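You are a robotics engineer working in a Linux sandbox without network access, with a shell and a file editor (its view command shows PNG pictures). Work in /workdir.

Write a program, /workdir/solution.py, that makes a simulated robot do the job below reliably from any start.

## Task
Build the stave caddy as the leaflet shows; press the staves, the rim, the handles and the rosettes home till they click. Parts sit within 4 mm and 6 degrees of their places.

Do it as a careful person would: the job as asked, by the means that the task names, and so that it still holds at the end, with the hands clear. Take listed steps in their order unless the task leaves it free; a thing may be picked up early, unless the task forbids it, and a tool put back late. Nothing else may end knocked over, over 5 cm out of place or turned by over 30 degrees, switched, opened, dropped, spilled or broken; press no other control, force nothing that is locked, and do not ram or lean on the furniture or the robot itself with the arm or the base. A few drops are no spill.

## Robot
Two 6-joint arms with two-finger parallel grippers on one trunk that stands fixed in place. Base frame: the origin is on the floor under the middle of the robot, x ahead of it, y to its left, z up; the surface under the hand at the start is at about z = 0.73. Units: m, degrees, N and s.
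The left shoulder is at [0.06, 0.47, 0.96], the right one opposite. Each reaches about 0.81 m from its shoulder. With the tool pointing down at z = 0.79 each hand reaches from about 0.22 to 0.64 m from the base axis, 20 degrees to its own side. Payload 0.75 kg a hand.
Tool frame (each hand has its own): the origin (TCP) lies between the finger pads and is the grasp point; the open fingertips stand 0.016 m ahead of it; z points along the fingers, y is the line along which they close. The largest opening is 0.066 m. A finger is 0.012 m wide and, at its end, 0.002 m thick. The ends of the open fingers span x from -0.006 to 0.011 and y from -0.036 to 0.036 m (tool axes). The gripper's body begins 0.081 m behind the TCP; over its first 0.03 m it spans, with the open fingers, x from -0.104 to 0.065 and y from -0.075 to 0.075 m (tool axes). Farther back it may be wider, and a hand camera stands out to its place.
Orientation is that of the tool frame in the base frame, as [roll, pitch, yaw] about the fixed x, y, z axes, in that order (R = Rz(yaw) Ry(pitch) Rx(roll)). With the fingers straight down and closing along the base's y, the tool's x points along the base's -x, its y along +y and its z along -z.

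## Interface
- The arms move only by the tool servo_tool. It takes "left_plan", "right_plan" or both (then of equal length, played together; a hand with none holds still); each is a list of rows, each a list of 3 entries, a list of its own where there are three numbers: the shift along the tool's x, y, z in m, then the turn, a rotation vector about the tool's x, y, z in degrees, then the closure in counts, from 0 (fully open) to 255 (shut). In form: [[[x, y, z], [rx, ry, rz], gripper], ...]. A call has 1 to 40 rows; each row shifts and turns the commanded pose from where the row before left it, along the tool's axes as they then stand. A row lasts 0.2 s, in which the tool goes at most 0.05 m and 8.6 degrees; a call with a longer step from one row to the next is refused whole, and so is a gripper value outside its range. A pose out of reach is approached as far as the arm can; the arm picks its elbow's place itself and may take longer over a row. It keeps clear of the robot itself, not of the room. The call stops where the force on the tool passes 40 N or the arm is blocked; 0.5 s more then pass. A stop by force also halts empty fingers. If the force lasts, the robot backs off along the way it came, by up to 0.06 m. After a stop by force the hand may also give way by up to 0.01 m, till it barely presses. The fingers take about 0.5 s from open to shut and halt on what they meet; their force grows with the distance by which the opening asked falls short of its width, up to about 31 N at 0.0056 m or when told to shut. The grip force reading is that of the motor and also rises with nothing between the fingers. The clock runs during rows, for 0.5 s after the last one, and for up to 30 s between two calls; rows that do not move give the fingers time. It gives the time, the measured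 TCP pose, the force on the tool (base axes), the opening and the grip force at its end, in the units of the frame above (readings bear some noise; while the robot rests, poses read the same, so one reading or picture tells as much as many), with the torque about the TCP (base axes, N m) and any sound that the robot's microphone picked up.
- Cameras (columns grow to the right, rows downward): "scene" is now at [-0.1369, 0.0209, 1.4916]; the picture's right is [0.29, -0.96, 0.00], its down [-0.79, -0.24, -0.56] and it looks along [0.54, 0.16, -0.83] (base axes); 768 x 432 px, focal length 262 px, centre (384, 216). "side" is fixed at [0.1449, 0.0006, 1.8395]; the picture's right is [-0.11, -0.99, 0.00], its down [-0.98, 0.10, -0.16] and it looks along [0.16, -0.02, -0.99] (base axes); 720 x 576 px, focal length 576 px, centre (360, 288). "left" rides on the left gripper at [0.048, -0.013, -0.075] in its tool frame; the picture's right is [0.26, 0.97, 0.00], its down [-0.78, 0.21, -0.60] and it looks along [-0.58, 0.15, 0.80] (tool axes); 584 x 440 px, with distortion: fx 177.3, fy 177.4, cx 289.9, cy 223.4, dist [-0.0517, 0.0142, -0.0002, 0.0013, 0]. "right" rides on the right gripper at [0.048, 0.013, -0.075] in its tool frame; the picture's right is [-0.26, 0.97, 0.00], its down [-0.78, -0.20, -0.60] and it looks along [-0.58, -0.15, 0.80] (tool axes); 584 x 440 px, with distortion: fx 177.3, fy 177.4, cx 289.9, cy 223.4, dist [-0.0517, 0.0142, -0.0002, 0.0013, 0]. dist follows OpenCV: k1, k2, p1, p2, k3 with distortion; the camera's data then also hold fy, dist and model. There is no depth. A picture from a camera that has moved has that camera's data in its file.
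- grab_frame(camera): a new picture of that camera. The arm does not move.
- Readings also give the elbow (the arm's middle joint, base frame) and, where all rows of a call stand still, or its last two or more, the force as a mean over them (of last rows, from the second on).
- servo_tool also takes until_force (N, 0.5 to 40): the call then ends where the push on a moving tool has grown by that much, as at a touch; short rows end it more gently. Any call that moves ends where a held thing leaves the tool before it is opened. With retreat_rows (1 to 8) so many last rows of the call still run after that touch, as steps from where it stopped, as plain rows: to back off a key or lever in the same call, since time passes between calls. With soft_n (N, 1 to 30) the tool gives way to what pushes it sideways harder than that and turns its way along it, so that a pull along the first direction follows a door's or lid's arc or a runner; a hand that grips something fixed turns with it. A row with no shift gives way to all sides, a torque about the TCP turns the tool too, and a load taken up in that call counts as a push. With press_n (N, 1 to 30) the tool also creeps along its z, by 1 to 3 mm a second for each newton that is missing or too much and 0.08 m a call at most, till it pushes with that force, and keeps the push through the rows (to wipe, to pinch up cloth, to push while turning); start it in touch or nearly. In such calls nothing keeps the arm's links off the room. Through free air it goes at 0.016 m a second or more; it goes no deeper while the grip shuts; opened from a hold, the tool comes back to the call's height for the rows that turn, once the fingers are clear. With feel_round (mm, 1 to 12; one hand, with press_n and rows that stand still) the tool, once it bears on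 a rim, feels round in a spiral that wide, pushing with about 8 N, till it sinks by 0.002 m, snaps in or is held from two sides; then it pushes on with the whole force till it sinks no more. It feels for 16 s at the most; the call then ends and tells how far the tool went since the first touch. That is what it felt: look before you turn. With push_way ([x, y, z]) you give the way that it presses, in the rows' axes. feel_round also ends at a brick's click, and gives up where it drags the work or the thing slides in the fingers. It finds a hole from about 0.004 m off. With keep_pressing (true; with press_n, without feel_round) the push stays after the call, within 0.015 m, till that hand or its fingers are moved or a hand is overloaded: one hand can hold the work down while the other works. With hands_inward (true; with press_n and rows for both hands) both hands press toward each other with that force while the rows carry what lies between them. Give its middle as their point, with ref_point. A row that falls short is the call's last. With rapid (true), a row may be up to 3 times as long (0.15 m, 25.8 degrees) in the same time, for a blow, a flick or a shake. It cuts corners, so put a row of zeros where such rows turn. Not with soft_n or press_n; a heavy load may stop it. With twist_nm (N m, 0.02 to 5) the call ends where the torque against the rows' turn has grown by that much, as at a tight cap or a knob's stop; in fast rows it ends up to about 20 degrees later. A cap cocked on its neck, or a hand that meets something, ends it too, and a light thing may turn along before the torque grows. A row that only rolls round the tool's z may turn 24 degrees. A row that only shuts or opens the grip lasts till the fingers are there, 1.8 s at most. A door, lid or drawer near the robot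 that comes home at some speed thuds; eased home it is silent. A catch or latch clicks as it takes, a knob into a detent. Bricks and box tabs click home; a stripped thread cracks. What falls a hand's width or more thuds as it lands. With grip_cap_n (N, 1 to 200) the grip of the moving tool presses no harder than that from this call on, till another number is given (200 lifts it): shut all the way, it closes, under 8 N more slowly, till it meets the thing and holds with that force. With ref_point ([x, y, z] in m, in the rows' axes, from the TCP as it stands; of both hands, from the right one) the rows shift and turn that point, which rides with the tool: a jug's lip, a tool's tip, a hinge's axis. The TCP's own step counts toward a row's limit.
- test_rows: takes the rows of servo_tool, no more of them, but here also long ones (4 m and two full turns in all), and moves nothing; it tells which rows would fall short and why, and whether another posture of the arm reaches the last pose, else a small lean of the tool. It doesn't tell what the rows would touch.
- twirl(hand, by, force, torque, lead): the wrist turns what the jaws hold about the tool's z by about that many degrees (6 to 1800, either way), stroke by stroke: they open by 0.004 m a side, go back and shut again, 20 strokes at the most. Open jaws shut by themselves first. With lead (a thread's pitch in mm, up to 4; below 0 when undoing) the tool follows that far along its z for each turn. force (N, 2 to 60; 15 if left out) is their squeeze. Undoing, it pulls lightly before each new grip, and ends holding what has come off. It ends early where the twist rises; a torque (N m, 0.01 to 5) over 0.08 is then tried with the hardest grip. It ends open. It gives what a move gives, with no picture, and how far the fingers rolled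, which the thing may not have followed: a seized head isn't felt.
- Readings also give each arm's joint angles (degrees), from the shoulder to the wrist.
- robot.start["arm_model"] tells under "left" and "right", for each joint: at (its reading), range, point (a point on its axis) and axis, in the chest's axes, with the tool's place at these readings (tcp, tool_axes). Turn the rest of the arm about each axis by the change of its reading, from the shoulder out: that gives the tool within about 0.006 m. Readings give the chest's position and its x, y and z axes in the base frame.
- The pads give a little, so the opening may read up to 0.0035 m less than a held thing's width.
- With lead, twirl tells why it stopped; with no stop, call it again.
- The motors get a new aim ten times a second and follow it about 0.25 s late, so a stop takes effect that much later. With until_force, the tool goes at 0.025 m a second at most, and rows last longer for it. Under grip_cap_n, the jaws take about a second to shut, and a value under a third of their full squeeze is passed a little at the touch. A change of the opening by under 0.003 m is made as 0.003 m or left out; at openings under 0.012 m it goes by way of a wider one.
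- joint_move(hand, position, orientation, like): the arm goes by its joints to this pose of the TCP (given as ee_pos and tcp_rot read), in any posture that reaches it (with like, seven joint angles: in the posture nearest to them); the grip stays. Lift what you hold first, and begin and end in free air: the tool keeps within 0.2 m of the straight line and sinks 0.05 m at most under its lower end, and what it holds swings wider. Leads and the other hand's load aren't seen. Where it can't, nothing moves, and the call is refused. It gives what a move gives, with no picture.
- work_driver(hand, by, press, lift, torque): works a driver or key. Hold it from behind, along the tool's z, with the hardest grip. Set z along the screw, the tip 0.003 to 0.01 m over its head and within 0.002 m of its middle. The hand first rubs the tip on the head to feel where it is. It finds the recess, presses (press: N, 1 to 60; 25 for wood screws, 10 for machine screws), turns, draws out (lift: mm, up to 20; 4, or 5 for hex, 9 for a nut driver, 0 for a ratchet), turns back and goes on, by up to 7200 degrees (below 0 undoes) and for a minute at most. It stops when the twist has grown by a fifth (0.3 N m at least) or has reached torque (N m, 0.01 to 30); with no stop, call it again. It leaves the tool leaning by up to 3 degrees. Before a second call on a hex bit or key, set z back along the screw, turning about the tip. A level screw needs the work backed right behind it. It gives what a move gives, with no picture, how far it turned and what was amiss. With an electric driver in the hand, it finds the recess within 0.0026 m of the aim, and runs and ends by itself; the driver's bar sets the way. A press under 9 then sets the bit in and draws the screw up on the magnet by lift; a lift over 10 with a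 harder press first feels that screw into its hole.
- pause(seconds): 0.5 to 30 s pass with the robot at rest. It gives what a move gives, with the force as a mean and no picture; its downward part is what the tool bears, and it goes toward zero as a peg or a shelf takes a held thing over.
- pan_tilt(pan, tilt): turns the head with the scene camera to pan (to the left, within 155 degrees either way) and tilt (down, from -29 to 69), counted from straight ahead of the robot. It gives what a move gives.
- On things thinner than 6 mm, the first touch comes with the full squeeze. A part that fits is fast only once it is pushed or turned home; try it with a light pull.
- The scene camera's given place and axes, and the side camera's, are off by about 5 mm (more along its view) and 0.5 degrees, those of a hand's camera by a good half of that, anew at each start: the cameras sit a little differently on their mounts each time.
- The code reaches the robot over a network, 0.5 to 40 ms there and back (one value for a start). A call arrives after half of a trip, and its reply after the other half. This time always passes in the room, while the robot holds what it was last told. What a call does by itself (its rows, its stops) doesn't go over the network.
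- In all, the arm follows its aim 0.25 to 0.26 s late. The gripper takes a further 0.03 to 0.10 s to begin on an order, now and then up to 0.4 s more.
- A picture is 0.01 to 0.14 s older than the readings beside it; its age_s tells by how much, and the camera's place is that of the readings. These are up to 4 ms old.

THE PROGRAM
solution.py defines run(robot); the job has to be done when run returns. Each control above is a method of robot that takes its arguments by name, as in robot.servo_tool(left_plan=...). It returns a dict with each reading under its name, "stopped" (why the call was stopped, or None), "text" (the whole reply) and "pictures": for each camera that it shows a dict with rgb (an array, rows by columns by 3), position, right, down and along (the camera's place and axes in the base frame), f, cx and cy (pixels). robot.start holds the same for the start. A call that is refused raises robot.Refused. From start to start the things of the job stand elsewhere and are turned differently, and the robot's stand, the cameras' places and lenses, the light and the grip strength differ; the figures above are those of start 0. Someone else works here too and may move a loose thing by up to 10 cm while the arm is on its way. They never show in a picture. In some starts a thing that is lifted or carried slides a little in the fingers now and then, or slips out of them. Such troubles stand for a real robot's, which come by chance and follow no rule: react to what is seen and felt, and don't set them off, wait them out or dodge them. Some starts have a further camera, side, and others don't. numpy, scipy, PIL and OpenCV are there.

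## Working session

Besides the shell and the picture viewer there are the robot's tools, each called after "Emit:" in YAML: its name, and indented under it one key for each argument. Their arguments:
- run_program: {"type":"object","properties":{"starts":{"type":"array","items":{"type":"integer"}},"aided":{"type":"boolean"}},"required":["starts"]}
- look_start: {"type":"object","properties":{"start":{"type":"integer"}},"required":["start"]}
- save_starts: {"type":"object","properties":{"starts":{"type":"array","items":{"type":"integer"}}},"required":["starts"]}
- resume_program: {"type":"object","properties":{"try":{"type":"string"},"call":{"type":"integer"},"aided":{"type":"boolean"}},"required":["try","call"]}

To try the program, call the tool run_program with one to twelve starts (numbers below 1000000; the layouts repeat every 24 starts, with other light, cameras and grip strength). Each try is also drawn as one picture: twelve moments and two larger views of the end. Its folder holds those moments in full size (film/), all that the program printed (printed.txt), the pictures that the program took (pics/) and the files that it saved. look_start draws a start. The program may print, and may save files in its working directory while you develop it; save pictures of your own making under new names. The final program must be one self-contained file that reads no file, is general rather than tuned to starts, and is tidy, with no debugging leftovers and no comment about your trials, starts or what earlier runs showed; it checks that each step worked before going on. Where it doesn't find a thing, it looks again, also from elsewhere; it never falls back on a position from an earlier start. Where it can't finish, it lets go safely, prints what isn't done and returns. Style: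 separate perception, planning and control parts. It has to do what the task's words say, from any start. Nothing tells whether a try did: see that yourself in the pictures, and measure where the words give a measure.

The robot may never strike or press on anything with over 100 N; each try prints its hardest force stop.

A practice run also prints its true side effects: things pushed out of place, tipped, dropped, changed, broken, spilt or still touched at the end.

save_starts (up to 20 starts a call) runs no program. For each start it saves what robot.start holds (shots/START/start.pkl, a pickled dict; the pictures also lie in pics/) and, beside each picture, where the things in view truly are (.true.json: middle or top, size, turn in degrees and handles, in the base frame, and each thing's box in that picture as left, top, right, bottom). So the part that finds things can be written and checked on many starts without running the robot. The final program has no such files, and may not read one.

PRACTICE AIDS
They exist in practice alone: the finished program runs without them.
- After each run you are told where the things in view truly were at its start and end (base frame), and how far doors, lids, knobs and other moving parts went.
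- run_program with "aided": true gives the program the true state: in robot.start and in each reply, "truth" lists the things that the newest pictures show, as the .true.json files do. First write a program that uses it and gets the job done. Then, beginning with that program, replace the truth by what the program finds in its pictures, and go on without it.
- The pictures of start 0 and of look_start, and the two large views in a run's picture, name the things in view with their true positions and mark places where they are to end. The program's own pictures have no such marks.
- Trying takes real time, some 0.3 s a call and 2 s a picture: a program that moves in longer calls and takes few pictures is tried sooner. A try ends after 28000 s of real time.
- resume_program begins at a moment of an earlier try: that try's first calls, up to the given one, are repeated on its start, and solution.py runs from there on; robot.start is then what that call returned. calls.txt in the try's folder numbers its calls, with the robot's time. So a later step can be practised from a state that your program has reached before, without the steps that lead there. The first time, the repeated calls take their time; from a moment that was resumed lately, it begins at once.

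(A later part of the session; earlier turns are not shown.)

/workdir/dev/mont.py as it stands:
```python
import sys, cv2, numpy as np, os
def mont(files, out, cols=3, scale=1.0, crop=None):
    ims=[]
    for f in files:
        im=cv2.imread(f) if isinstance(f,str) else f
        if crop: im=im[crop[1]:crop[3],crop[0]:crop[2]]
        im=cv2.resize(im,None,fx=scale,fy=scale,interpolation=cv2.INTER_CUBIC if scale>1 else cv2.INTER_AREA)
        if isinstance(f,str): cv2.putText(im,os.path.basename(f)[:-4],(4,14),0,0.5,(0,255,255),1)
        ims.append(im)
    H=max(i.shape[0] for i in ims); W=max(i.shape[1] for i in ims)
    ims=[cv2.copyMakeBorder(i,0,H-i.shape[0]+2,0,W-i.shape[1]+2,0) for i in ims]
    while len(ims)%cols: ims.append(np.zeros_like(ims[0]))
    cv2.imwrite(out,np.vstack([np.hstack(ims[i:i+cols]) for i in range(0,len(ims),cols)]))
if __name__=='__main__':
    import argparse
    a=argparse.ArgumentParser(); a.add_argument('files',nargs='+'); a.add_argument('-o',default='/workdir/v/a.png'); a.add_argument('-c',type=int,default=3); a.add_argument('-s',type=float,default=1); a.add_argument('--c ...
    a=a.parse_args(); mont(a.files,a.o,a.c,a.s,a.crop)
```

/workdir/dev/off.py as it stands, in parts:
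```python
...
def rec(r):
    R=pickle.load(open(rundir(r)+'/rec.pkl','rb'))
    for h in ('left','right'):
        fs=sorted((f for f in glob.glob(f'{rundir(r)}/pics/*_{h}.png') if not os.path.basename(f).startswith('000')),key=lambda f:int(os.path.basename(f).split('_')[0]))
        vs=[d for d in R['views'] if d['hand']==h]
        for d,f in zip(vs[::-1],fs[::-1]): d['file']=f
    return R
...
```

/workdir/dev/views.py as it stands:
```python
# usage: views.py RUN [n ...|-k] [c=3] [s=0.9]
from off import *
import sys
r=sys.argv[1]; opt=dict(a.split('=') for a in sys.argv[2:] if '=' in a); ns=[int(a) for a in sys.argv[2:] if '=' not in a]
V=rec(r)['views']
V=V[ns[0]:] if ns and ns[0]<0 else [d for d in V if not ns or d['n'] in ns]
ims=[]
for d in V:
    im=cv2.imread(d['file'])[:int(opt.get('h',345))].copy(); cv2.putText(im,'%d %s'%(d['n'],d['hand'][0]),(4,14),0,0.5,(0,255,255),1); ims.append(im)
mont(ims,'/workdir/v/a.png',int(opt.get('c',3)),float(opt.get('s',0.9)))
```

Emit:
run_program:
  starts: [25,26,28,31,36,46,34,38,41,30]
  aided: true

```text
start 25: the program ran to its end; ended at 922 s after 539 calls; force stops 1, the hardest at 45 N; side effects: none; picture: runs/046_start25/film.png
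truly, at the start (base frame, m): drilled caddy base middle [0.292, 0.07, 0.739], turned -88.0 degrees; lining pad middle [0.211, -0.334, 0.745], turned -157.0 degrees; plaited band middle [0.438, 0.236, 0.747], turned 107.0 degrees; plaited band middle [0.24, 0.413, 0.747], turned 176.0 degrees; plaited band middle [0.42, 0.445, 0.747], turned -90.0 degrees; plaited band middle [0.28, 0.247, 0.747], turned -117.0 degrees; wooden stave middle [0.425, -0.125, 0.786], turned -90.0 degrees; wooden stave middle [0.425, -0.175, 0.786], turned -90.0 degrees; wooden stave middle [0.425, -0.225, 0.786], turned -90.0 degrees; wooden stave middle [0.425, -0.275, 0.786], turned -90.0 degrees; wooden stave middle [0.425, -0.325, 0.786], turned -90.0 degrees; wooden stave middle [0.47, -0.125, 0.786], turned -90.0 degrees; wooden stave middle [0.47, -0.175, 0.786], turned -90.0 degrees; wooden stave middle [0.47, -0.225, 0.786], turned -90.0 degrees; wooden stave middle [0.47, -0.275, 0.786], turned -90.0 degrees; wooden stave middle [0.47, -0.325, 0.786], turned -90.0 degrees
truly, at the end (base frame, m): drilled caddy base middle [0.316, 0.003, 0.739], turned -11.0 degrees; lining pad middle [0.316, 0.003, 0.755], turned 169.0 degrees; plaited band middle [0.316, 0.002, 0.757], turned 169.0 degrees; plaited band middle [0.318, 0.003, 0.821], turned 169.0 degrees; plaited band middle [0.42, 0.445, 0.747], turned -90.0 degrees; plaited band middle [0.28, 0.247, 0.747], turned -116.0 degrees; wooden stave middle [0.359, 0.033, 0.784], turned -73.0 degrees; wooden stave middle [0.323, 0.04, 0.784], turned -69.0 degrees; wooden stave middle [0.372, 0.01, 0.784], turned -54.0 degrees; wooden stave middle [0.288, 0.047, 0.784], turned -41.0 degrees; wooden stave middle [0.267, 0.031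, 0.784], turned -38.0 degrees; wooden stave middle [0.365, -0.025, 0.784], turned -92.0 degrees; wooden stave middle [0.344, -0.041, 0.784], turned -79.0 degrees; wooden stave middle [0.26, -0.004, 0.784], turned -60.0 degrees; wooden stave middle [0.309, -0.034, 0.784], turned -44.0 degrees; wooden stave middle [0.273, -0.027, 0.784], turned -32.0 degrees
ng")
                                                                     ^^^^^^^^^^^^^^^^^^^^^^^^^^
RuntimeError: hung

start 26: the program ran to its end; ended at 1152 s after 684 calls; force stops 0; side effects: none; picture: runs/046_start26/film.png
truly, at the start (base frame, m): drilled caddy base middle [0.368, 0.042, 0.739], turned -63.0 degrees; lining pad middle [0.304, -0.406, 0.745], turned -87.0 degrees; plaited band middle [0.449, 0.23, 0.747], turned -91.0 degrees; plaited band middle [0.291, 0.391, 0.747], turned -91.0 degrees; plaited band middle [0.451, 0.39, 0.747], turned -91.0 degrees; plaited band middle [0.289, 0.232, 0.747], turned -91.0 degrees; wooden stave middle [0.469, -0.171, 0.786], turned -93.0 degrees; wooden stave middle [0.467, -0.221, 0.786], turned -93.0 degrees; wooden stave middle [0.464, -0.271, 0.786], turned -93.0 degrees; wooden stave middle [0.461, -0.32, 0.786], turned -93.0 degrees; wooden stave middle [0.458, -0.37, 0.786], turned -93.0 degrees; wooden stave middle [0.514, -0.173, 0.786], turned -93.0 degrees; wooden stave middle [0.511, -0.223, 0.786], turned -93.0 degrees; wooden stave middle [0.509, -0.273, 0.786], turned -93.0 degrees; wooden stave middle [0.506, -0.323, 0.786], turned -93.0 degrees; wooden stave middle [0.503, -0.373, 0.786], turned -93.0 degrees
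truly, at the end (base frame, m): drilled caddy base middle [0.31, -0.032, 0.739], turned -11.0 degrees; lining pad middle [0.31, -0.031, 0.755], turned 168.0 degrees; plaited band middle [0.309, -0.032, 0.757], turned -11.0 degrees; plaited band middle [0.309, -0.031, 0.775], turned -11.0 degrees; plaited band middle [0.308, -0.032, 0.793], turned -11.0 degrees; plaited band middle [0.308, -0.033, 0.811], turned -11.0 degrees; wooden stave middle [0.352, -0.002, 0.784], turned -79.0 degrees; wooden stave middle [0.366, -0.025, 0.784], turned -57.0 degrees; wooden stave middle [0.317, 0.005, 0.784], turned -51.0 degrees; wooden stave middle [0.281, 0.012, 0.784], turned -41.0 degrees; wooden stave middle [0.359, -0.06, 0.784], turned -54.0 degrees; wooden stave middle [0.26, -0.004, 0.784], turned -65.0 degrees; wooden stave middle [0.338, -0.076, 0.784], turned -71.0 degrees; wooden stave middle [0.253, -0.04, 0.784], turned -34.0 degrees; wooden stave middle [0.302, -0.069, 0.784], turned -49.0 degrees; wooden stave middle [0.267, -0.063, 0.784], turned -29.0 degrees
The caddy is built.

start 28: the program ran to its end; ended at 1117 s after 662 calls; force stops 0; side effects: none; picture: runs/046_start28/film.png
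truly, at the start (base frame, m): drilled caddy base middle [0.461, 0.054, 0.739], turned -151.0 degrees; lining pad middle [0.392, -0.372, 0.745], turned 45.0 degrees; plaited band middle [0.577, 0.27, 0.747], turned 144.0 degrees; plaited band middle [0.413, 0.43, 0.747], turned 171.0 degrees; plaited band middle [0.57, 0.445, 0.747], turned -90.0 degrees; plaited band middle [0.376, 0.266, 0.747], turned 41.0 degrees; wooden stave middle [0.558, -0.146, 0.786], turned -90.0 degrees; wooden stave middle [0.559, -0.196, 0.786], turned -90.0 degrees; wooden stave middle [0.559, -0.246, 0.786], turned -90.0 degrees; wooden stave middle [0.559, -0.296, 0.786], turned -90.0 degrees; wooden stave middle [0.559, -0.346, 0.786], turned -90.0 degrees; wooden stave middle [0.603, -0.146, 0.786], turned -90.0 degrees; wooden stave middle [0.604, -0.196, 0.786], turned -90.0 degrees; wooden stave middle [0.604, -0.246, 0.786], turned -90.0 degrees; wooden stave middle [0.604, -0.296, 0.786], turned -90.0 degrees; wooden stave middle [0.604, -0.346, 0.786], turned -90.0 degrees
truly, at the end (base frame, m): drilled caddy base middle [0.344, -0.022, 0.739], turned 173.0 degrees; lining pad middle [0.343, -0.021, 0.755], turned -7.0 degrees; plaited band middle [0.344, -0.022, 0.757], turned 173.0 degrees; plaited band middle [0.343, -0.022, 0.775], turned 173.0 degrees; plaited band middle [0.344, -0.021, 0.793], turned -7.0 degrees; plaited band middle [0.345, -0.023, 0.811], turned -7.0 degrees; wooden stave middle [0.384, 0.012, 0.784], turned -73.0 degrees; wooden stave middle [0.399, -0.01, 0.784], turned -31.0 degrees; wooden stave middle [0.348, 0.016, 0.784], turned -45.0 degrees; wooden stave middle [0.312, 0.02, 0.784], turned -40.0 degrees; wooden stave middle [0.395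, -0.046, 0.784], turned -55.0 degrees; wooden stave middle [0.292, 0.003, 0.784], turned -66.0 degrees; wooden stave middle [0.375, -0.063, 0.784], turned -57.0 degrees; wooden stave middle [0.339, -0.059, 0.784], turned -48.0 degrees; wooden stave middle [0.288, -0.033, 0.784], turned -43.0 degrees; wooden stave middle [0.303, -0.055, 0.784], turned -29.0 degrees
The caddy is built.

start 31: the program ran to its end; ended at 2037 s after 1188 calls; force stops 0; side effects: none; picture: runs/046_start31/film.png
truly, at the start (base frame, m): drilled caddy base middle [0.408, -0.051, 0.739], turned 32.0 degrees; lining pad middle [0.335, -0.446, 0.745], turned -83.0 degrees; plaited band middle [0.509, 0.211, 0.747], turned -87.0 degrees; plaited band middle [0.367, 0.328, 0.747], turned -76.0 degrees; plaited band middle [0.533, 0.394, 0.747], turned -3.0 degrees; plaited band middle [0.364, 0.166, 0.747], turned -168.0 degrees; wooden stave middle [0.508, -0.24, 0.786], turned -83.0 degrees; wooden stave middle [0.513, -0.289, 0.786], turned -83.0 degrees; wooden stave middle [0.519, -0.339, 0.786], turned -83.0 degrees; wooden stave middle [0.525, -0.389, 0.786], turned -83.0 degrees; wooden stave middle [0.531, -0.438, 0.786], turned -83.0 degrees; wooden stave middle [0.552, -0.234, 0.786], turned -83.0 degrees; wooden stave middle [0.558, -0.284, 0.786], turned -83.0 degrees; wooden stave middle [0.564, -0.334, 0.786], turned -83.0 degrees; wooden stave middle [0.57, -0.383, 0.786], turned -83.0 degrees; wooden stave middle [0.575, -0.433, 0.786], turned -83.0 degrees
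truly, at the end (base frame, m): drilled caddy base middle [0.298, -0.023, 0.739], turned -8.0 degrees; lining pad middle [0.298, -0.023, 0.755], turned -9.0 degrees; plaited band middle [0.297, -0.024, 0.757], turned -8.0 degrees; plaited band middle [0.299, -0.023, 0.775], turned -8.0 degrees; plaited band middle [0.296, -0.024, 0.793], turned -9.0 degrees; plaited band middle [0.297, -0.023, 0.811], turned 172.0 degrees; wooden stave middle [0.339, 0.009, 0.784], turned -46.0 degrees; wooden stave middle [0.354, -0.013, 0.784], turned -18.0 degrees; wooden stave middle [0.303, 0.014, 0.784], turned -32.0 degrees; wooden stave middle [0.268, 0.02, 0.784], turned -38.0 degrees; wooden stave middle [0.247, 0.003, 0.784], turned -8.0 degrees; wooden stave middle [0.349, -0.049, 0.784], turned -51.0 degrees; wooden stave middle [0.328, -0.066, 0.784], turned -45.0 degrees; wooden stave middle [0.242, -0.033, 0.784], turned -32.0 degrees; wooden stave middle [0.292, -0.061, 0.784], turned -37.0 degrees; wooden stave middle [0.257, -0.056, 0.784], turned 12.0 degrees
Stopped, as it does not come to sit right. Not done: the rim, the handles, the rosettes.

start 36: the program ran to its end; ended at 1310 s after 732 calls; force stops 0; side effects: none; picture: runs/046_start36/film.png
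truly, at the start (base frame, m): drilled caddy base middle [0.509, -0.051, 0.739], turned 96.0 degrees; lining pad middle [0.321, -0.518, 0.745], turned 26.0 degrees; plaited band middle [0.51, 0.147, 0.747], turned -91.0 degrees; plaited band middle [0.352, 0.309, 0.747], turned -91.0 degrees; plaited band middle [0.532, 0.294, 0.747], turned 7.0 degrees; plaited band middle [0.347, 0.116, 0.747], turned 4.0 degrees; wooden stave middle [0.507, -0.28, 0.786], turned -90.0 degrees; wooden stave middle [0.507, -0.33, 0.786], turned -90.0 degrees; wooden stave middle [0.506, -0.38, 0.786], turned -90.0 degrees; wooden stave middle [0.506, -0.43, 0.786], turned -90.0 degrees; wooden stave middle [0.506, -0.48, 0.786], turned -90.0 degrees; wooden stave middle [0.552, -0.28, 0.786], turned -90.0 degrees; wooden stave middle [0.552, -0.33, 0.786], turned -90.0 degrees; wooden stave middle [0.551, -0.38, 0.786], turned -90.0 degrees; wooden stave middle [0.551, -0.43, 0.786], turned -90.0 degrees; wooden stave middle [0.551, -0.48, 0.786], turned -90.0 degrees
truly, at the end (base frame, m): drilled caddy base middle [0.323, -0.034, 0.739], turned 169.0 degrees; lining pad middle [0.323, -0.033, 0.755], turned -11.0 degrees; plaited band middle [0.323, -0.033, 0.757], turned 169.0 degrees; plaited band middle [0.323, -0.033, 0.775], turned -11.0 degrees; plaited band middle [0.323, -0.033, 0.793], turned -11.0 degrees; plaited band middle [0.323, -0.033, 0.811], turned -11.0 degrees; wooden stave middle [0.366, -0.003, 0.784], turned -47.0 degrees; wooden stave middle [0.38, -0.026, 0.784], turned -24.0 degrees; wooden stave middle [0.331, 0.004, 0.784], turned -47.0 degrees; wooden stave middle [0.296, 0.011, 0.784], turned -40.0 degrees; wooden stave middle [0.373, -0.062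, 0.784], turned -18.0 degrees; wooden stave middle [0.274, -0.005, 0.784], turned -37.0 degrees; wooden stave middle [0.351, -0.078, 0.784], turned -50.0 degrees; wooden stave middle [0.267, -0.041, 0.784], turned -39.0 degrees; wooden stave middle [0.316, -0.071, 0.784], turned -44.0 degrees; wooden stave middle [0.281, -0.064, 0.784], turned -1.0 degrees
The caddy is built.

start 46: the program ran to its end; ended at 889 s after 494 calls; force stops 0; side effects: none; picture: runs/046_start46/film.png
truly, at the start (base frame, m): drilled caddy base middle [0.416, -0.033, 0.739], turned 59.0 degrees; lining pad middle [0.351, -0.434, 0.745], turned -87.0 degrees; plaited band middle [0.505, 0.14, 0.747], turned -85.0 degrees; plaited band middle [0.352, 0.34, 0.747], turned -88.0 degrees; plaited band middle [0.512, 0.345, 0.747], turned -88.0 degrees; plaited band middle [0.342, 0.145, 0.747], turned 20.0 degrees; wooden stave middle [0.525, -0.225, 0.786], turned -90.0 degrees; wooden stave middle [0.525, -0.275, 0.786], turned -90.0 degrees; wooden stave middle [0.525, -0.325, 0.786], turned -90.0 degrees; wooden stave middle [0.525, -0.375, 0.786], turned -90.0 degrees; wooden stave middle [0.525, -0.425, 0.786], turned -90.0 degrees; wooden stave middle [0.57, -0.225, 0.786], turned -90.0 degrees; wooden stave middle [0.57, -0.275, 0.786], turned -90.0 degrees; wooden stave middle [0.57, -0.325, 0.786], turned -90.0 degrees; wooden stave middle [0.57, -0.375, 0.786], turned -90.0 degrees; wooden stave middle [0.57, -0.425, 0.786], turned -90.0 degrees
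truly, at the end (base frame, m): drilled caddy base middle [0.3, -0.026, 0.739], turned -7.0 degrees; lining pad middle [0.3, -0.025, 0.755], turned 173.0 degrees; plaited band middle [0.302, -0.026, 0.821], turned 172.0 degrees; plaited band middle [0.352, 0.34, 0.747], turned -88.0 degrees; plaited band middle [0.512, 0.345, 0.747], turned -88.0 degrees; plaited band middle [0.342, 0.145, 0.747], turned 20.0 degrees; wooden stave middle [0.34, 0.008, 0.784], turned -49.0 degrees; wooden stave middle [0.356, -0.014, 0.784], turned -26.0 degrees; wooden stave middle [0.304, 0.012, 0.784], turned -40.0 degrees; wooden stave middle [0.269, 0.017, 0.784], turned -37.0 degrees; wooden stave middle [0.351, -0.05, 0.784], turned -52.0 degrees; wooden stave middle [0.248, -0.001, 0.784], turned -34.0 degrees; wooden stave middle [0.331, -0.068, 0.784], turned -46.0 degrees; wooden stave middle [0.244, -0.037, 0.784], turned -33.0 degrees; wooden stave middle [0.295, -0.063, 0.784], turned -46.0 degrees; wooden stave middle [0.259, -0.059, 0.784], turned -33.0 degrees
ng")
                                                                     ^^^^^^^^^^^^^^^^^^^^^^^^^^
RuntimeError: hung

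start 34: the program ran to its end; ended at 1136 s after 672 calls; force stops 0; side effects: none; picture: runs/046_start34/film.png
truly, at the start (base frame, m): drilled caddy base middle [0.48, 0.038, 0.739], turned 35.0 degrees; lining pad middle [0.324, -0.313, 0.745], turned -87.0 degrees; plaited band middle [0.524, 0.275, 0.747], turned -88.0 degrees; plaited band middle [0.358, 0.428, 0.747], turned -88.0 degrees; plaited band middle [0.518, 0.435, 0.747], turned -88.0 degrees; plaited band middle [0.364, 0.268, 0.747], turned -88.0 degrees; wooden stave middle [0.508, -0.117, 0.786], turned -87.0 degrees; wooden stave middle [0.511, -0.167, 0.786], turned -87.0 degrees; wooden stave middle [0.514, -0.217, 0.786], turned -87.0 degrees; wooden stave middle [0.516, -0.267, 0.786], turned -87.0 degrees; wooden stave middle [0.519, -0.317, 0.786], turned -87.0 degrees; wooden stave middle [0.553, -0.115, 0.786], turned -87.0 degrees; wooden stave middle [0.556, -0.165, 0.786], turned -87.0 degrees; wooden stave middle [0.559, -0.215, 0.786], turned -87.0 degrees; wooden stave middle [0.561, -0.265, 0.786], turned -87.0 degrees; wooden stave middle [0.564, -0.315, 0.786], turned -87.0 degrees
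truly, at the end (base frame, m): drilled caddy base middle [0.309, 0.0, 0.739], turned -6.0 degrees; lining pad middle [0.31, -0.001, 0.755], turned 175.0 degrees; plaited band middle [0.309, -0.001, 0.757], turned -6.0 degrees; plaited band middle [0.309, -0.001, 0.775], turned -6.0 degrees; plaited band middle [0.309, 0.0, 0.793], turned -6.0 degrees; plaited band middle [0.308, 0.001, 0.811], turned -7.0 degrees; wooden stave middle [0.349, 0.034, 0.784], turned -83.0 degrees; wooden stave middle [0.365, 0.012, 0.784], turned -43.0 degrees; wooden stave middle [0.314, 0.038, 0.784], turned -41.0 degrees; wooden stave middle [0.278, 0.042, 0.784], turned -37.0 degrees; wooden stave middle [0.361, -0.024, 0.784], turned -51.0 degrees; wooden stave middle [0.258, 0.024, 0.784], turned -67.0 degrees; wooden stave middle [0.341, -0.042, 0.784], turned -56.0 degrees; wooden stave middle [0.254, -0.012, 0.784], turned -43.0 degrees; wooden stave middle [0.305, -0.038, 0.784], turned -47.0 degrees; wooden stave middle [0.269, -0.034, 0.784], turned -25.0 degrees
The caddy is built.

start 38: the program ran to its end; ended at 1187 s after 694 calls; force stops 0; side effects: none; picture: runs/046_start38/film.png
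truly, at the start (base frame, m): drilled caddy base middle [0.355, -0.015, 0.739], turned -12.0 degrees; lining pad middle [0.27, -0.456, 0.745], turned 74.0 degrees; plaited band middle [0.474, 0.198, 0.747], turned -87.0 degrees; plaited band middle [0.28, 0.354, 0.747], turned -154.0 degrees; plaited band middle [0.466, 0.358, 0.747], turned -87.0 degrees; plaited band middle [0.315, 0.189, 0.747], turned -87.0 degrees; wooden stave middle [0.478, -0.217, 0.786], turned -89.0 degrees; wooden stave middle [0.478, -0.267, 0.786], turned -89.0 degrees; wooden stave middle [0.479, -0.317, 0.786], turned -89.0 degrees; wooden stave middle [0.479, -0.367, 0.786], turned -89.0 degrees; wooden stave middle [0.48, -0.417, 0.786], turned -89.0 degrees; wooden stave middle [0.523, -0.217, 0.786], turned -89.0 degrees; wooden stave middle [0.523, -0.267, 0.786], turned -89.0 degrees; wooden stave middle [0.524, -0.317, 0.786], turned -89.0 degrees; wooden stave middle [0.524, -0.367, 0.786], turned -89.0 degrees; wooden stave middle [0.525, -0.417, 0.786], turned -89.0 degrees
truly, at the end (base frame, m): drilled caddy base middle [0.305, -0.026, 0.739], turned -14.0 degrees; lining pad middle [0.304, -0.026, 0.755], turned -14.0 degrees; plaited band middle [0.304, -0.026, 0.757], turned -14.0 degrees; plaited band middle [0.304, -0.026, 0.775], turned -14.0 degrees; plaited band middle [0.305, -0.027, 0.793], turned -13.0 degrees; plaited band middle [0.304, -0.026, 0.811], turned -14.0 degrees; wooden stave middle [0.349, 0.002, 0.784], turned -59.0 degrees; wooden stave middle [0.314, 0.01, 0.784], turned -51.0 degrees; wooden stave middle [0.362, -0.022, 0.784], turned -32.0 degrees; wooden stave middle [0.279, 0.019, 0.784], turned -38.0 degrees; wooden stave middle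 [0.257, 0.004, 0.784], turned -36.0 degrees; wooden stave middle [0.353, -0.057, 0.784], turned -49.0 degrees; wooden stave middle [0.331, -0.072, 0.784], turned -47.0 degrees; wooden stave middle [0.248, -0.031, 0.784], turned -42.0 degrees; wooden stave middle [0.296, -0.063, 0.784], turned -47.0 degrees; wooden stave middle [0.261, -0.055, 0.784], turned -14.0 degrees
The caddy is built.

start 41: the program ran to its end; ended at 276 s after 153 calls; force stops 0; side effects: none; picture: runs/046_start41/film.png
truly, at the start (base frame, m): drilled caddy base middle [0.363, -0.095, 0.739], turned 104.0 degrees; lining pad middle [0.232, -0.461, 0.745], turned -91.0 degrees; plaited band middle [0.45, 0.1, 0.747], turned 98.0 degrees; plaited band middle [0.237, 0.321, 0.747], turned -88.0 degrees; plaited band middle [0.42, 0.31, 0.747], turned -89.0 degrees; plaited band middle [0.234, 0.138, 0.747], turned -129.0 degrees; wooden stave middle [0.431, -0.281, 0.786], turned -91.0 degrees; wooden stave middle [0.43, -0.331, 0.786], turned -91.0 degrees; wooden stave middle [0.429, -0.381, 0.786], turned -91.0 degrees; wooden stave middle [0.428, -0.431, 0.786], turned -91.0 degrees; wooden stave middle [0.427, -0.481, 0.786], turned -91.0 degrees; wooden stave middle [0.476, -0.282, 0.786], turned -91.0 degrees; wooden stave middle [0.475, -0.332, 0.786], turned -91.0 degrees; wooden stave middle [0.474, -0.382, 0.786], turned -91.0 degrees; wooden stave middle [0.473, -0.432, 0.786], turned -91.0 degrees; wooden stave middle [0.472, -0.482, 0.786], turned -91.0 degrees
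truly, at the end (base frame, m): drilled caddy base middle [0.311, -0.016, 0.739], turned 164.0 degrees; lining pad middle [0.232, -0.461, 0.745], turned -91.0 degrees; plaited band middle [0.45, 0.1, 0.747], turned 98.0 degrees; plaited band middle [0.237, 0.321, 0.747], turned -88.0 degrees; plaited band middle [0.42, 0.31, 0.747], turned -89.0 degrees; plaited band middle [0.234, 0.138, 0.747], turned -129.0 degrees; wooden stave middle [0.431, -0.281, 0.786], turned -91.0 degrees; wooden stave middle [0.43, -0.331, 0.786], turned -91.0 degrees; wooden stave middle [0.429, -0.381, 0.786], turned -91.0 degrees; wooden stave middle [0.428, -0.431, 0.786], turned -91.0 degrees; wooden stave middle [0.427, -0.481, 0.786], turned -91.0 degrees; wooden stave middle [0.476, -0.282, 0.786], turned -91.0 degrees; wooden stave middle [0.475, -0.332, 0.786], turned -91.0 degrees; wooden stave middle [0.474, -0.382, 0.786], turned -91.0 degrees; wooden stave middle [0.473, -0.432, 0.786], turned -91.0 degrees; wooden stave middle [0.472, -0.482, 0.786], turned -91.0 degrees
Stopped, as it does not come to sit right. Not done: the pad, the staves, the bands, the rim, the handles, the rosettes.

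start 30: the program ran to its end; ended at 1099 s after 646 calls; force stops 0; side effects: none; picture: runs/046_start30/film.png
truly, at the start (base frame, m): drilled caddy base middle [0.468, 0.02, 0.739], turned -149.0 degrees; lining pad middle [0.33, -0.36, 0.745], turned -90.0 degrees; plaited band middle [0.539, 0.218, 0.747], turned -88.0 degrees; plaited band middle [0.33, 0.407, 0.747], turned 7.0 degrees; plaited band middle [0.536, 0.387, 0.747], turned -94.0 degrees; plaited band middle [0.366, 0.228, 0.747], turned -176.0 degrees; wooden stave middle [0.525, -0.175, 0.786], turned -90.0 degrees; wooden stave middle [0.525, -0.225, 0.786], turned -90.0 degrees; wooden stave middle [0.525, -0.275, 0.786], turned -90.0 degrees; wooden stave middle [0.525, -0.325, 0.786], turned -90.0 degrees; wooden stave middle [0.525, -0.375, 0.786], turned -90.0 degrees; wooden stave middle [0.57, -0.175, 0.786], turned -90.0 degrees; wooden stave middle [0.57, -0.225, 0.786], turned -90.0 degrees; wooden stave middle [0.57, -0.275, 0.786], turned -90.0 degrees; wooden stave middle [0.57, -0.325, 0.786], turned -90.0 degrees; wooden stave middle [0.57, -0.375, 0.786], turned -90.0 degrees
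truly, at the end (base frame, m): drilled caddy base middle [0.307, -0.018, 0.739], turned 172.0 degrees; lining pad middle [0.308, -0.019, 0.755], turned 172.0 degrees; plaited band middle [0.306, -0.018, 0.757], turned 172.0 degrees; plaited band middle [0.306, -0.019, 0.775], turned -9.0 degrees; plaited band middle [0.306, -0.018, 0.793], turned -8.0 degrees; plaited band middle [0.307, -0.018, 0.811], turned 172.0 degrees; wooden stave middle [0.348, 0.015, 0.784], turned -70.0 degrees; wooden stave middle [0.312, 0.02, 0.784], turned -30.0 degrees; wooden stave middle [0.363, -0.008, 0.784], turned -26.0 degrees; wooden stave middle [0.277, 0.025, 0.784], turned -39.0 degrees; wooden stave middle [0.256, 0.008, 0.784], turned -36.0 degrees; wooden stave middle [0.358, -0.043, 0.784], turned -65.0 degrees; wooden stave middle [0.337, -0.061, 0.784], turned -49.0 degrees; wooden stave middle [0.251, -0.028, 0.784], turned -35.0 degrees; wooden stave middle [0.302, -0.055, 0.784], turned -57.0 degrees; wooden stave middle [0.266, -0.05, 0.784], turned -30.0 degrees
The caddy is built.
```

```bash
cd /workdir/runs; echo == 41; grep -v caddy 046_start41/log.txt | tail -22 | cut -c1-200; echo == 31; awk -F'[][]' '$2>535' 046_start31/log.txt | head -50 | cut -c1-200; for s in 26 28 36 34 38 30 25 46 31; do echo == $s; grep "TROUBLE\|>> .*\(stopped\|thud\)" 046_start$s/log.txt | cut -c1-150 | head -12; done
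```

```text
== 41
[100] pad grip [ 232.93 -463.6   738.32] -2.916 0.0 [ 0.   0.  19.6]
[101]    >> right hand out of reach, approached as far as the arm can: row 21 (row 21: the arm would meet the robot's body; short by 0.011 m and 0.0 degrees)
[101] TROUBLE the right arm fell short
[104] checkpoint trouble
[110] pad grip [ 233.11 -463.38  738.48] -2.894 0.0 [ 0.   0.  19.6]
[111]    >> right hand out of reach, approached as far as the arm can: row 21 (row 21: the arm would meet the robot's body; short by 0.012 m and 0.0 degrees)
[111] TROUBLE the right arm fell short
[114] checkpoint trouble
[120] pad grip [ 232.91 -463.31  738.72] -2.862 0.0 [ 0.   0.  19.6]
[121]    >> right hand out of reach, approached as far as the arm can: row 22 (row 22: the arm would meet the robot's body; short by 0.007 m and 0.0 degrees)
[121] TROUBLE the right arm fell short
[124] checkpoint trouble
[130] pad grip [ 233.16 -463.27  738.19] -2.933 0.0 [ 0.   0.  19.6]
[131]    >> right hand out of reach, approached as far as the arm can: row 22 (row 22: the arm would meet the robot's body; short by 0.009 m and 0.0 degrees)
[131] TROUBLE the right arm fell short
[134] checkpoint trouble
[140] pad grip [ 233.12 -463.55  737.86] -2.977 0.0 [ 0.   0.  19.6]
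[141]    >> right hand out of reach, approached as far as the arm can: row 21 (row 21: the arm would meet the robot's body; short by 0.005 m and 0.0 degrees)
[141] TROUBLE the right arm fell short
[144] checkpoint trouble
[149] checkpoint trouble
[152] checkpoint trouble
== 31
[537] rim on [-0.64 -0.43  0.65] 0.112 0.996 False
[551] press 7 [ 6.   0.2 -0.3  0.  11.7] [27.   0.4 -0.6 -0.  31.8] 0
[555] rim on [ 0.21 -0.11  0.55] 0.122 0.987 False
[569] press 9 [ 6.  -0.4  0.4 -0.1 11.3] [34.  -0.1  0.1 -0.1 35.2] 0
[621] TROUBLE the rim is not to be seen
[624] checkpoint trouble
[626] rim on [0.15 0.28 0.52] 0.163 0.996 False
[641] press 9 [ 6.   0.2  1.2  0.3 12.2] [34.  -0.   0.3  0.1 34.9] 0
[645] rim on [-0.58 -0.91  0.56] 0.138 1.0 False
[657] press 8 [ 6.   0.7  0.7 -0.1 10.3] [30.5  0.7  0.3  0.1 31.9] 0
[661] rim on [0.03 0.24 0.7 ] 0.104 0.987 False
[673] press 8 [ 6.   0.3  1.3 -0.  12.3] [30.5  0.3  0.6 -0.  34.1] 0
[725] TROUBLE the rim is not to be seen
[728] checkpoint trouble
[730] rim on [-0.43 -0.67  0.63] 0.085 1.0 False
[741] press 8 [ 6.   0.4  0.3 -0.1  8.1] [30.5  0.7  0.1 -0.1 35.2] 0
[745] rim on [0.07 0.02 0.62] 0.098 0.992 False
[760] press 8 [ 6.   1.4  1.6 -0.  12.3] [30.5  1.   0.3  0.1 32.7] 0
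[764] rim on [-0.19 -0.64  0.5 ] 0.076 0.987 False
[778] press 8 [6.  0.9 1.8 0.2 8.5] [30.5  0.7  0.5  0.2 31.2] 0
[830] TROUBLE the rim is not to be seen
[833] checkpoint trouble
[835] rim on [-0.52 -0.91  0.49] 0.175 1.0 False
[846] press 8 [6.  1.4 0.9 0.3 9.5] [30.5  1.   0.1  0.  33. ] 0
[850] rim on [-0.59 -0.58  0.61] 0.2 0.991 False
[860] press 7 [6.  1.1 1.1 0.1 8.8] [27.   0.8  0.3 -0.  31.3] 0
[864] rim on [ 0.02 -0.13  0.4 ] 0.172 0.996 False
[876] press 8 [6.  0.6 0.5 0.1 9.6] [30.5  0.8  0.2  0.1 34.2] 0
[928] TROUBLE the rim is not to be seen
[931] checkpoint trouble
[933] rim on [-0.4  -0.15  0.62] 0.206 0.996 False
[947] press 8 [ 6.  -0.1 -0.2 -0.  10.1] [30.5  0.1 -0.3 -0.  34.2] 0
[951] rim on [-0.02 -0.01  0.5 ] 0.185 0.987 False
[962] press 8 [ 6.   0.6  0.2 -0.1  9.2] [30.5  0.7 -0.1 -0.1 34.7] 0
[966] rim on [-0.02 -0.25  0.7 ] 0.137 0.992 False
[979] press 9 [ 6.   0.7  1.  -0.2 11.1] [34.   0.7  0.3  0.  33.6] 0
[1031] TROUBLE the rim is not to be seen
[1034] checkpoint trouble
[1036] rim on [ 0.08 -0.28  0.56] 0.327 0.996 False
[1047] press 7 [ 6.  -0.5 -0.7  0.  10.5] [27.  -0.1 -0.5 -0.1 32.2] 0
[1051] rim on [-0.03  0.41  0.65] 0.259 0.996 False
[1061] press 8 [ 6.   0.  -0.4 -0.1 10.7] [30.5  0.3 -0.4 -0.1 32.2] 0
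[1065] rim on [-0.29  0.15  0.57] 0.135 0.996 False
[1078] press 8 [ 6.   0.6  0.3 -0.1  8.6] [30.5  0.9 -0.1 -0.1 32.5] 0
[1130] TROUBLE the rim is not to be seen
[1133] checkpoint trouble
[1135] rim on [ 0.07 -0.09  0.61] 0.218 0.996 False
[1147] press 9 [ 6.   0.5  1.6  0.3 11.2] [34.   0.3  0.4  0.1 34.6] 0
[1151] rim on [-0.47 -0.75  0.44] 0.177 1.0 False
[1163] press 9 [6.  0.5 1.  0.5 8.4] [34.   0.4  0.2  0.2 35. ] 0
== 26
== 28
[585] TROUBLE it has missed its hole
== 36
== 34
[215] TROUBLE it has missed its hole
== 38
[344] TROUBLE it has missed its hole
[357] TROUBLE it has missed its hole
[539] TROUBLE the right arm fell short
== 30
[553] TROUBLE it has missed its hole
== 25
[67] TROUBLE the fingertips have come out of the holes
[379] TROUBLE it has missed its hole
[487]    >> stopped in row 13 (left hand): the force on the tool passed its limit at 45 N (the readings are from after the stop); the commanded pose i
[487] TROUBLE the left arm was stopped: stopped in row 13 (left hand): the force on the tool passed its limit at 45 N (the readings are from after the
[495] TROUBLE the band is not to be seen in the fingers
== 46
[86]    >> heard: thud | stopped in row 6 (right hand): the held thing left the tool; the commanded pose is now the measured one
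[86] TROUBLE the right arm was stopped: stopped in row 6 (right hand): the held thing left the tool; the commanded pose is now the measured one
[344] TROUBLE it has missed its hole
[402] TROUBLE the band is not to be seen in the fingers
[429] TROUBLE the band is not to be seen in the fingers
[453] TROUBLE the band is not to be seen in the fingers
== 31
[267] TROUBLE it has missed its hole
[430] TROUBLE the band is not to be seen in the fingers
[621] TROUBLE the rim is not to be seen
[725] TROUBLE the rim is not to be seen
[830] TROUBLE the rim is not to be seen
[928] TROUBLE the rim is not to be seen
[1031] TROUBLE the rim is not to be seen
[1130] TROUBLE the rim is not to be seen
```

```bash
cd /workdir/runs; for s in 25 46; do echo == $s; sed -n '/band grip/,$p' 046_start$s/log.txt | grep -v "^ \|Traceback" | cut -c1-150 | tail -48; done
```

```text
== 25
[429] reached [-0.33  0.33 -0.33]
[430] band play 0.008
[434] held band [ 1.24  1.    0.   -0.61] 0.805
[434] caddy [ 0.37 -1.57 -0.11] 0.997 [0.78] [0.   1.   0.64 0.49 0.   0.85 0.82 0.15 0.44 0.77]
[436] held band [ 1.24  1.    0.   -1.  ] 0.798
[436] caddy [-0.22 -0.01  0.12] -0.187 [0.75] [0.   0.61 0.93 0.36 0.   0.64 0.93 0.   0.37 0.75]
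[439] stage [-1.73 -2.33 -1.69]
[441] stage [0.64 0.21 0.22]
[443] stage [ -0.59  -0.83 -11.68]
[448] caddy [-0.21 -0.58  0.2 ] 0.069 [0.79] [0.78 0.64 0.86 0.68 0.93 0.86 0.93 0.48 0.91 0.88]
[448] band on [1.]
[448] TRUTH True True 
[448] checkpoint band
[472] band grip [246.29 411.98 738.  ] 0.0 0.61 24.0 [-13.99  48.    20.89]
[474] band again [ 0.69 -0.01  0.  ] 0.79
[479] reached [-3.45  0.58 -2.18]
[480] band play 0.008
[485] held band [-4.8  0.   0.   0. ] 0.338
[487]    >> stopped in row 13 (left hand): the force on the tool passed its limit at 45 N (the readings are from after the stop); the commanded pose i
[487] TROUBLE the left arm was stopped: stopped in row 13 (left hand): the force on the tool passed its limit at 45 N (the readings are from after the
[489] checkpoint trouble
[491] held band [-11.09  -2.11  -8.39   0.45] 0.376
[495] TROUBLE the band is not to be seen in the fingers
[498] checkpoint trouble
[500] caddy [ 0.27 -0.27 -0.15] -0.032 [0.76] [0.83 0.68 0.83 0.69 0.84 0.77 0.89 0.33 0.91 0.85]
[500] band on [1. 0.]
[502] caddy [-0.13 -0.1  -0.02] 0.097 [0.79] [0.67 0.86 0.85 0.55 0.78 0.86 0.94 0.67 0.91 0.76]
[502] band on [1.   0.47]
[502] TRUTH False False [([0.316, 0.002, 0.757], 169.0, 0)]
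[506] band grip [250.4  408.09 738.  ] 0.0 0.637 16.0 [-16.31  48.    21.28]
[508] band again [0.35 0.19 0.  ] 0.796
[513] reached [-1.69 -0.24 -2.37]
[514] band play 0.008
[519] held band [ 1.19  1.   -1.46 -0.31] 0.639
[519] caddy [-0.33  1.22  0.28] 0.275 [0.73] [0.   0.59 0.82 0.   0.   0.79 0.63 0.   0.   0.87]
[521] held band [ 0.31 -0.48  0.   -0.39] 0.644
[521] caddy [ 0.52 -0.36  0.21] -0.266 [0.76] [0.   0.59 0.88 0.   0.   0.95 0.59 0.   0.   0.81]
[528] stage [-4.11 -4.11  2.58]
[530] stage [ 0.74 -0.84  1.1 ]
[532] stage [ -2.97   0.52 -11.64]
[537] caddy [ 0.13 -0.88 -0.02] -0.064 [0.76] [0.73 0.82 0.92 0.68 0.84 0.7  0.61 0.48 1.   0.83]
[537] band on [1. 0.]
[539] caddy [-0.4   0.02 -0.01] 0.086 [0.79] [0.83 0.82 0.95 0.66 0.83 0.69 0.75 0.53 0.95 0.9 ]
[539] band on [1.   0.07]
[539] TRUTH False False [([0.318, 0.003, 0.821], 169.0, 14)]
[539] checkpoint hung
RuntimeError: hung

== 46
[407] caddy [ 3.14 -0.11  0.68] -0.378 [0.83] [0.92 1.   1.   0.74 0.81 0.86 0.86 0.56 0.77 0.82]
[407] band on [0.]
[409] caddy [-2.22 -0.44  0.75] 0.071 [0.86] [0.75 1.   1.   0.75 0.83 0.91 0.86 0.71 0.81 0.95]
[409] band on [0.]
[409] TRUTH False False []
[413] band grip [511.14 152.1  738.  ] 0.0 0.82 0.0 [-18.   48.   21.1]
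[415] band again [-1.7  -7.98  0.  ] 0.711
[420] reached [ 3.13 -2.48 -2.73]
[421] band play 0.008
[425] held band [-1.11  0.    1.58  0.  ] 0.337
[429] TROUBLE the band is not to be seen in the fingers
[432] checkpoint trouble
[434] caddy [2.34 0.07 0.5 ] 0.001 [0.85] [0.99 1.   0.91 0.72 0.9  0.95 0.86 0.51 0.72 0.9 ]
[434] band on [0.]
[436] caddy [-2.43 -0.34  1.05] 0.024 [0.85] [0.68 1.   0.95 0.76 0.83 0.94 0.91 0.69 0.83 0.89]
[436] band on [0.]
[436] TRUTH False False []
[440] band grip [510.49 151.21 738.  ] 0.0 0.82 0.0 [-18.   48.   21.1]
[442] band again [-1.86 -8.38  0.  ] 0.701
[444] reached [ 0.03 -1.2  -1.29]
[445] band play 0.008
[449] held band [ 3.44  2.15 -0.19 -0.1 ] 0.348
[453] TROUBLE the band is not to be seen in the fingers
[456] checkpoint trouble
[458] caddy [2.32 0.57 0.54] -0.048 [0.81] [0.91 1.   0.9  0.78 0.72 0.86 0.91 0.48 0.69 0.88]
[458] band on [0.]
[460] caddy [-2.24 -0.45  1.21] -0.038 [0.83] [0.69 1.   0.94 0.75 0.9  0.87 0.82 0.7  0.8  0.85]
[460] band on [0.]
[460] TRUTH False False []
[464] band grip [509.03 150.74 738.  ] 0.0 0.82 0.0 [-18.   48.   21.1]
[467] band again [-1.67 -8.24  0.  ] 0.704
[469] reached [ 0.21  0.53 -0.04]
[470] band play 0.008
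[474] held band [ 2.86 -2.71  1.67  0.66] 0.497
[474] caddy [-1.01 -0.26  2.05] 0.285 [0.85] [0.   0.82 0.87 0.76 0.   0.85 0.69 0.   0.97 0.89]
[476] held band [ 2.2   0.42  2.77 -0.55] 0.551
[476] caddy [ 0.36 -1.48  2.42] -0.247 [0.86] [0.   0.91 0.82 0.3  0.   1.   0.75 0.   1.   0.77]
[483] stage [-3.92 -4.47  0.62]
[485] stage [ 0.91  1.38 -2.36]
[487] stage [ -1.11   1.81 -13.13]
[492] caddy [3.69 5.83 0.77] 2.579 [0.82] [0.73 1.   0.95 0.69 0.8  0.88 0.81 0.69 0.81 0.82]
[492] band on [0.]
[494] caddy [-2.46 -0.5   1.18] 0.102 [0.87] [0.8  1.   1.   0.79 0.86 0.97 0.8  0.77 0.82 0.89]
[494] band on [0.]
[494] TRUTH False False [([0.302, -0.026, 0.821], 172.0, 16)]
[494] checkpoint hung
RuntimeError: hung
```

```bash
cd /workdir/runs; awk -F'[][]' '$2>495 && $2<540' 046_start31/log.txt | cut -c1-200; echo; for s in 26 28 36 34 38 30; do echo == $s; sed -n '/rim grip/,/checkpoint rim/p' 046_start$s/log.txt | grep -v "caddy\|checkpoint" | cut -c1-170; done
```

```text
[498] rim grip [ 321.28 -292.5   749.64] 0.961 0.0 [ 0.  40.5  7.6]
[500] rim again [-0.36 -0.19  0.16] 0.187 1.0
[504] reached [-0.21 -0.37  0.7 ]
[505] closed 0.022
[508] load [-0.6  -0.92 -0.59 -0.03  0.09  0.08] [0.89 0.89]
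[508] caddy [ 0.22 -0.28  0.08] 0.046 [0.89] [0.91 0.88 1.   0.   0.   0.91 1.   0.   0.   0.95]
[511] land [-0.07 -0.26  4.33] [-0.02 -0.52 -3.54]
[515] press 4 [  6.   -0.9  -1.8 -10.    4.3] [ 16.5  -0.1   0.3 -13.5  20.9] 0
[516] try -0.4 0 [-0.07 -0.26  4.33] [-0.02 -0.52 -3.54] [ -0.82  -0.64 -12.72] [-1.1 -0.7 -1. ]
[520] rim on [-0.93 -0.25 -0.41] 0.225 0.991 False
[525]    >> heard: snap
[533] press 8 [ 6.  -0.1  0.3  1.1 11. ] [30.5  0.1  0.3  0.9 31.9] 0
[537] rim on [-0.64 -0.43  0.65] 0.112 0.996 False

== 26
[523] rim grip [ 274.4  -185.77  749.84] -1.251 0.0 [ 0.  40.5  7.6]
[525] rim again [0.16 0.28 0.6 ] 0.283 0.963
[527] reached [-1.66  1.5   0.04]
[528] closed 0.022
[531] load [-0.18  1.07 -0.12  0.31  0.41 -0.04] [0.82 0.82]
[536] land [0.41 1.03 5.11] [ 0.63  1.41 -1.7 ]
[539]    >> heard: snap
[539] press 3 [ 6.  -1.2 -1.5 -9.1  1.1] [ 13.   -0.6  -1.1 -13.   15.9] 1
[540] try -0.4 0 [0.41 1.03 5.11] [ 0.63  1.41 -1.7 ] [ -0.79  -1.03 -12.16] [-0.9 -1.   2.8]
[544] rim on [-1.63 -0.79  0.75] 0.148 0.991 True
== 28
[521] rim grip [ 363.07 -175.45  749.41] 0.939 0.0 [ 0.  40.5  7.6]
[523] rim again [-0.25  0.91  0.38] 0.209 0.995
[527] reached [0.18 0.06 0.89]
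[528] closed 0.022
[531] load [ 0.15 -0.85  0.04  0.05  0.11  0.08] [0.82 0.82]
[535] land [ 0.11 -0.47  4.64] [-0.13  0.67 -2.57]
[538]    >> heard: snap
[538] press 3 [ 6.  -2.1 -2.1 -9.1  2.1] [ 13.   -1.2  -2.  -13.6  16. ] 1
[539] try -0.4 0 [ 0.11 -0.47  4.64] [-0.13  0.67 -2.57] [ -1.91  -1.95 -12.13] [-0.6 -1.2 -1. ]
[543] rim on [-1.3  -2.3   0.97] 0.306 0.987 True
== 36
[572] rim grip [ 316.57 -309.66  749.55] 0.961 0.0 [ 0.  40.5  7.6]
[574] rim again [-0.02 -0.17  0.34] 0.484 0.989
[578] reached [-1.67 -1.37 -0.69]
[579] closed 0.022
[582] load [-0.82 -1.04 -0.73 -0.43  0.45  0.08] [0.81 0.81]
[587] land [-1.44 -0.59  2.61] [-0.43  0.33 -2.75]
[589]    >> heard: snap
[589] press 2 [ 6.  -0.7 -0.6 -9.8  0.8] [  9.5  -0.1   1.6 -13.7  10.5] 1
[590] try -0.4 0 [-1.44 -0.59  2.61] [-0.43  0.33 -2.75] [ -0.37   0.63 -12.03] [0.4 0.5 3. ]
[594] rim on [-0.88  0.65  0.22] 0.205 0.937 True
== 34
[518] rim grip [ 311.44 -158.78  749.51] 0.963 0.0 [ 0.  40.5  7.6]
[520] rim again [ 0.04 -0.11 -0.04] 0.266 0.984
[523] reached [0.89 0.2  0.5 ]
[524] closed 0.022
[527] load [-0.22 -0.89 -0.25  0.02 -0.17  0.07] [0.91 0.91]
[531] land [-0.03 -0.41  5.25] [ 0.3   0.21 -4.05]
[534] press 3 [  6.   -0.6  -0.5 -10.8   5. ] [ 13.   -0.4   1.2 -13.7  16.6] 0
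[535] try -0.4 0 [-0.03 -0.41  5.25] [ 0.3   0.21 -4.05] [ -0.71   0.76 -13.11] [ 0.2  0.2 -1. ]
[539] rim on [-0.52  1.18 -0.51] 0.233 0.983 False
[552]    >> heard: snap
[552] press 7 [ 6.  -0.2  0.3  0.3  9.2] [27.   0.1  0.1 -0.2 27.8] 1
[556] rim on [-0.14 -0.79  0.31] 0.026 0.974 True
== 38
[534] rim grip [ 288.28 -245.57  749.95] -0.706 0.0 [ 0.  40.5  7.6]
[536] rim again [ 0.61 -0.26 -0.19] 0.763 0.979
[539]    >> right hand out of reach, approached as far as the arm can: row 2 (row 2: the arm would meet the robot's body; short by 0.003 m and 0.0 degrees)
[539] TROUBLE the right arm fell short
[544] rim on [ 6.64 -2.83 -0.16] 0.976 0.235 False
[546] rim grip [ 288.64 -245.38  749.86] -0.718 0.0 [ 0.  40.5  7.6]
[548] rim again [ 0.2  -0.24  0.11] 0.397 0.989
[550] reached [ 0.24  0.1  -5.88]
[551] closed 0.022
[554] load [ 0.12 -0.9  -0.25 -0.03 -0.08  0.07] [0.89 0.89]
[559] land [-0.37 -0.57  4.58] [ 0.17 -0.27 -3.51]
[562]    >> heard: snap
[562] press 3 [  6.   -0.3  -0.6 -10.5   2. ] [ 13.   -0.    0.6 -16.3  15.7] 1
[563] try -0.4 0 [-0.37 -0.57  4.58] [ 0.17 -0.27 -3.51] [ -0.27  -0.39 -14.62] [2.8 3.7 1.8]
[567] rim on [-0.51  0.13  0.45] 0.186 1.0 True
== 30
[487] rim grip [ 328.94 -205.9   749.42] 0.962 0.0 [ 0.  40.5  7.6]
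[489] rim again [-0.03 -0.06  0.66] 0.315 0.978
[492] reached [1.12 0.94 0.07]
[493] closed 0.022
[496] load [-0.15 -0.94 -0.42 -0.08 -0.21  0.17] [0.87 0.87]
[501] land [-0.27  1.8   4.33] [-0.48 -0.46 -3.51]
[504]    >> heard: snap
[504] press 3 [  6.   -1.2  -1.4 -10.3   3.6] [ 13.   -0.4   0.3 -15.   16. ] 1
[505] try -0.4 0 [-0.27  1.8   4.33] [-0.48 -0.46 -3.51] [ -0.85  -0.51 -12.77] [-0.3 -1.3  0.1]
[509] rim on [-0.92 -0.87  0.69] 0.405 0.966 True
```

```bash
cd /workdir/dev; python - <<'E'
from off import *
for r in ('046_start46','046_start25'):
    print([d['n'] for d in rec(r)['views'] if d['hand']=='left' and d['n']>380])
E
python views.py 046_start46 411 413 415 425 474 476 482 484 488 c=3 s=0.9
```

```text
[387, 389, 391, 398, 407, 409, 411, 413, 415, 425, 434, 436, 438, 440, 442, 449, 458, 460, 462, 464, 467, 474, 476, 482, 484, 486, 488, 492, 494]
[423, 425, 427, 434, 436, 438, 440, 442, 444, 448, 450, 452, 454, 456, 458, 460, 462, 464, 466, 468, 470, 472, 474, 485, 491, 500, 502, 504, 506, 508, 519, 521, 527, 529, 531, 533, 537, 539]
```

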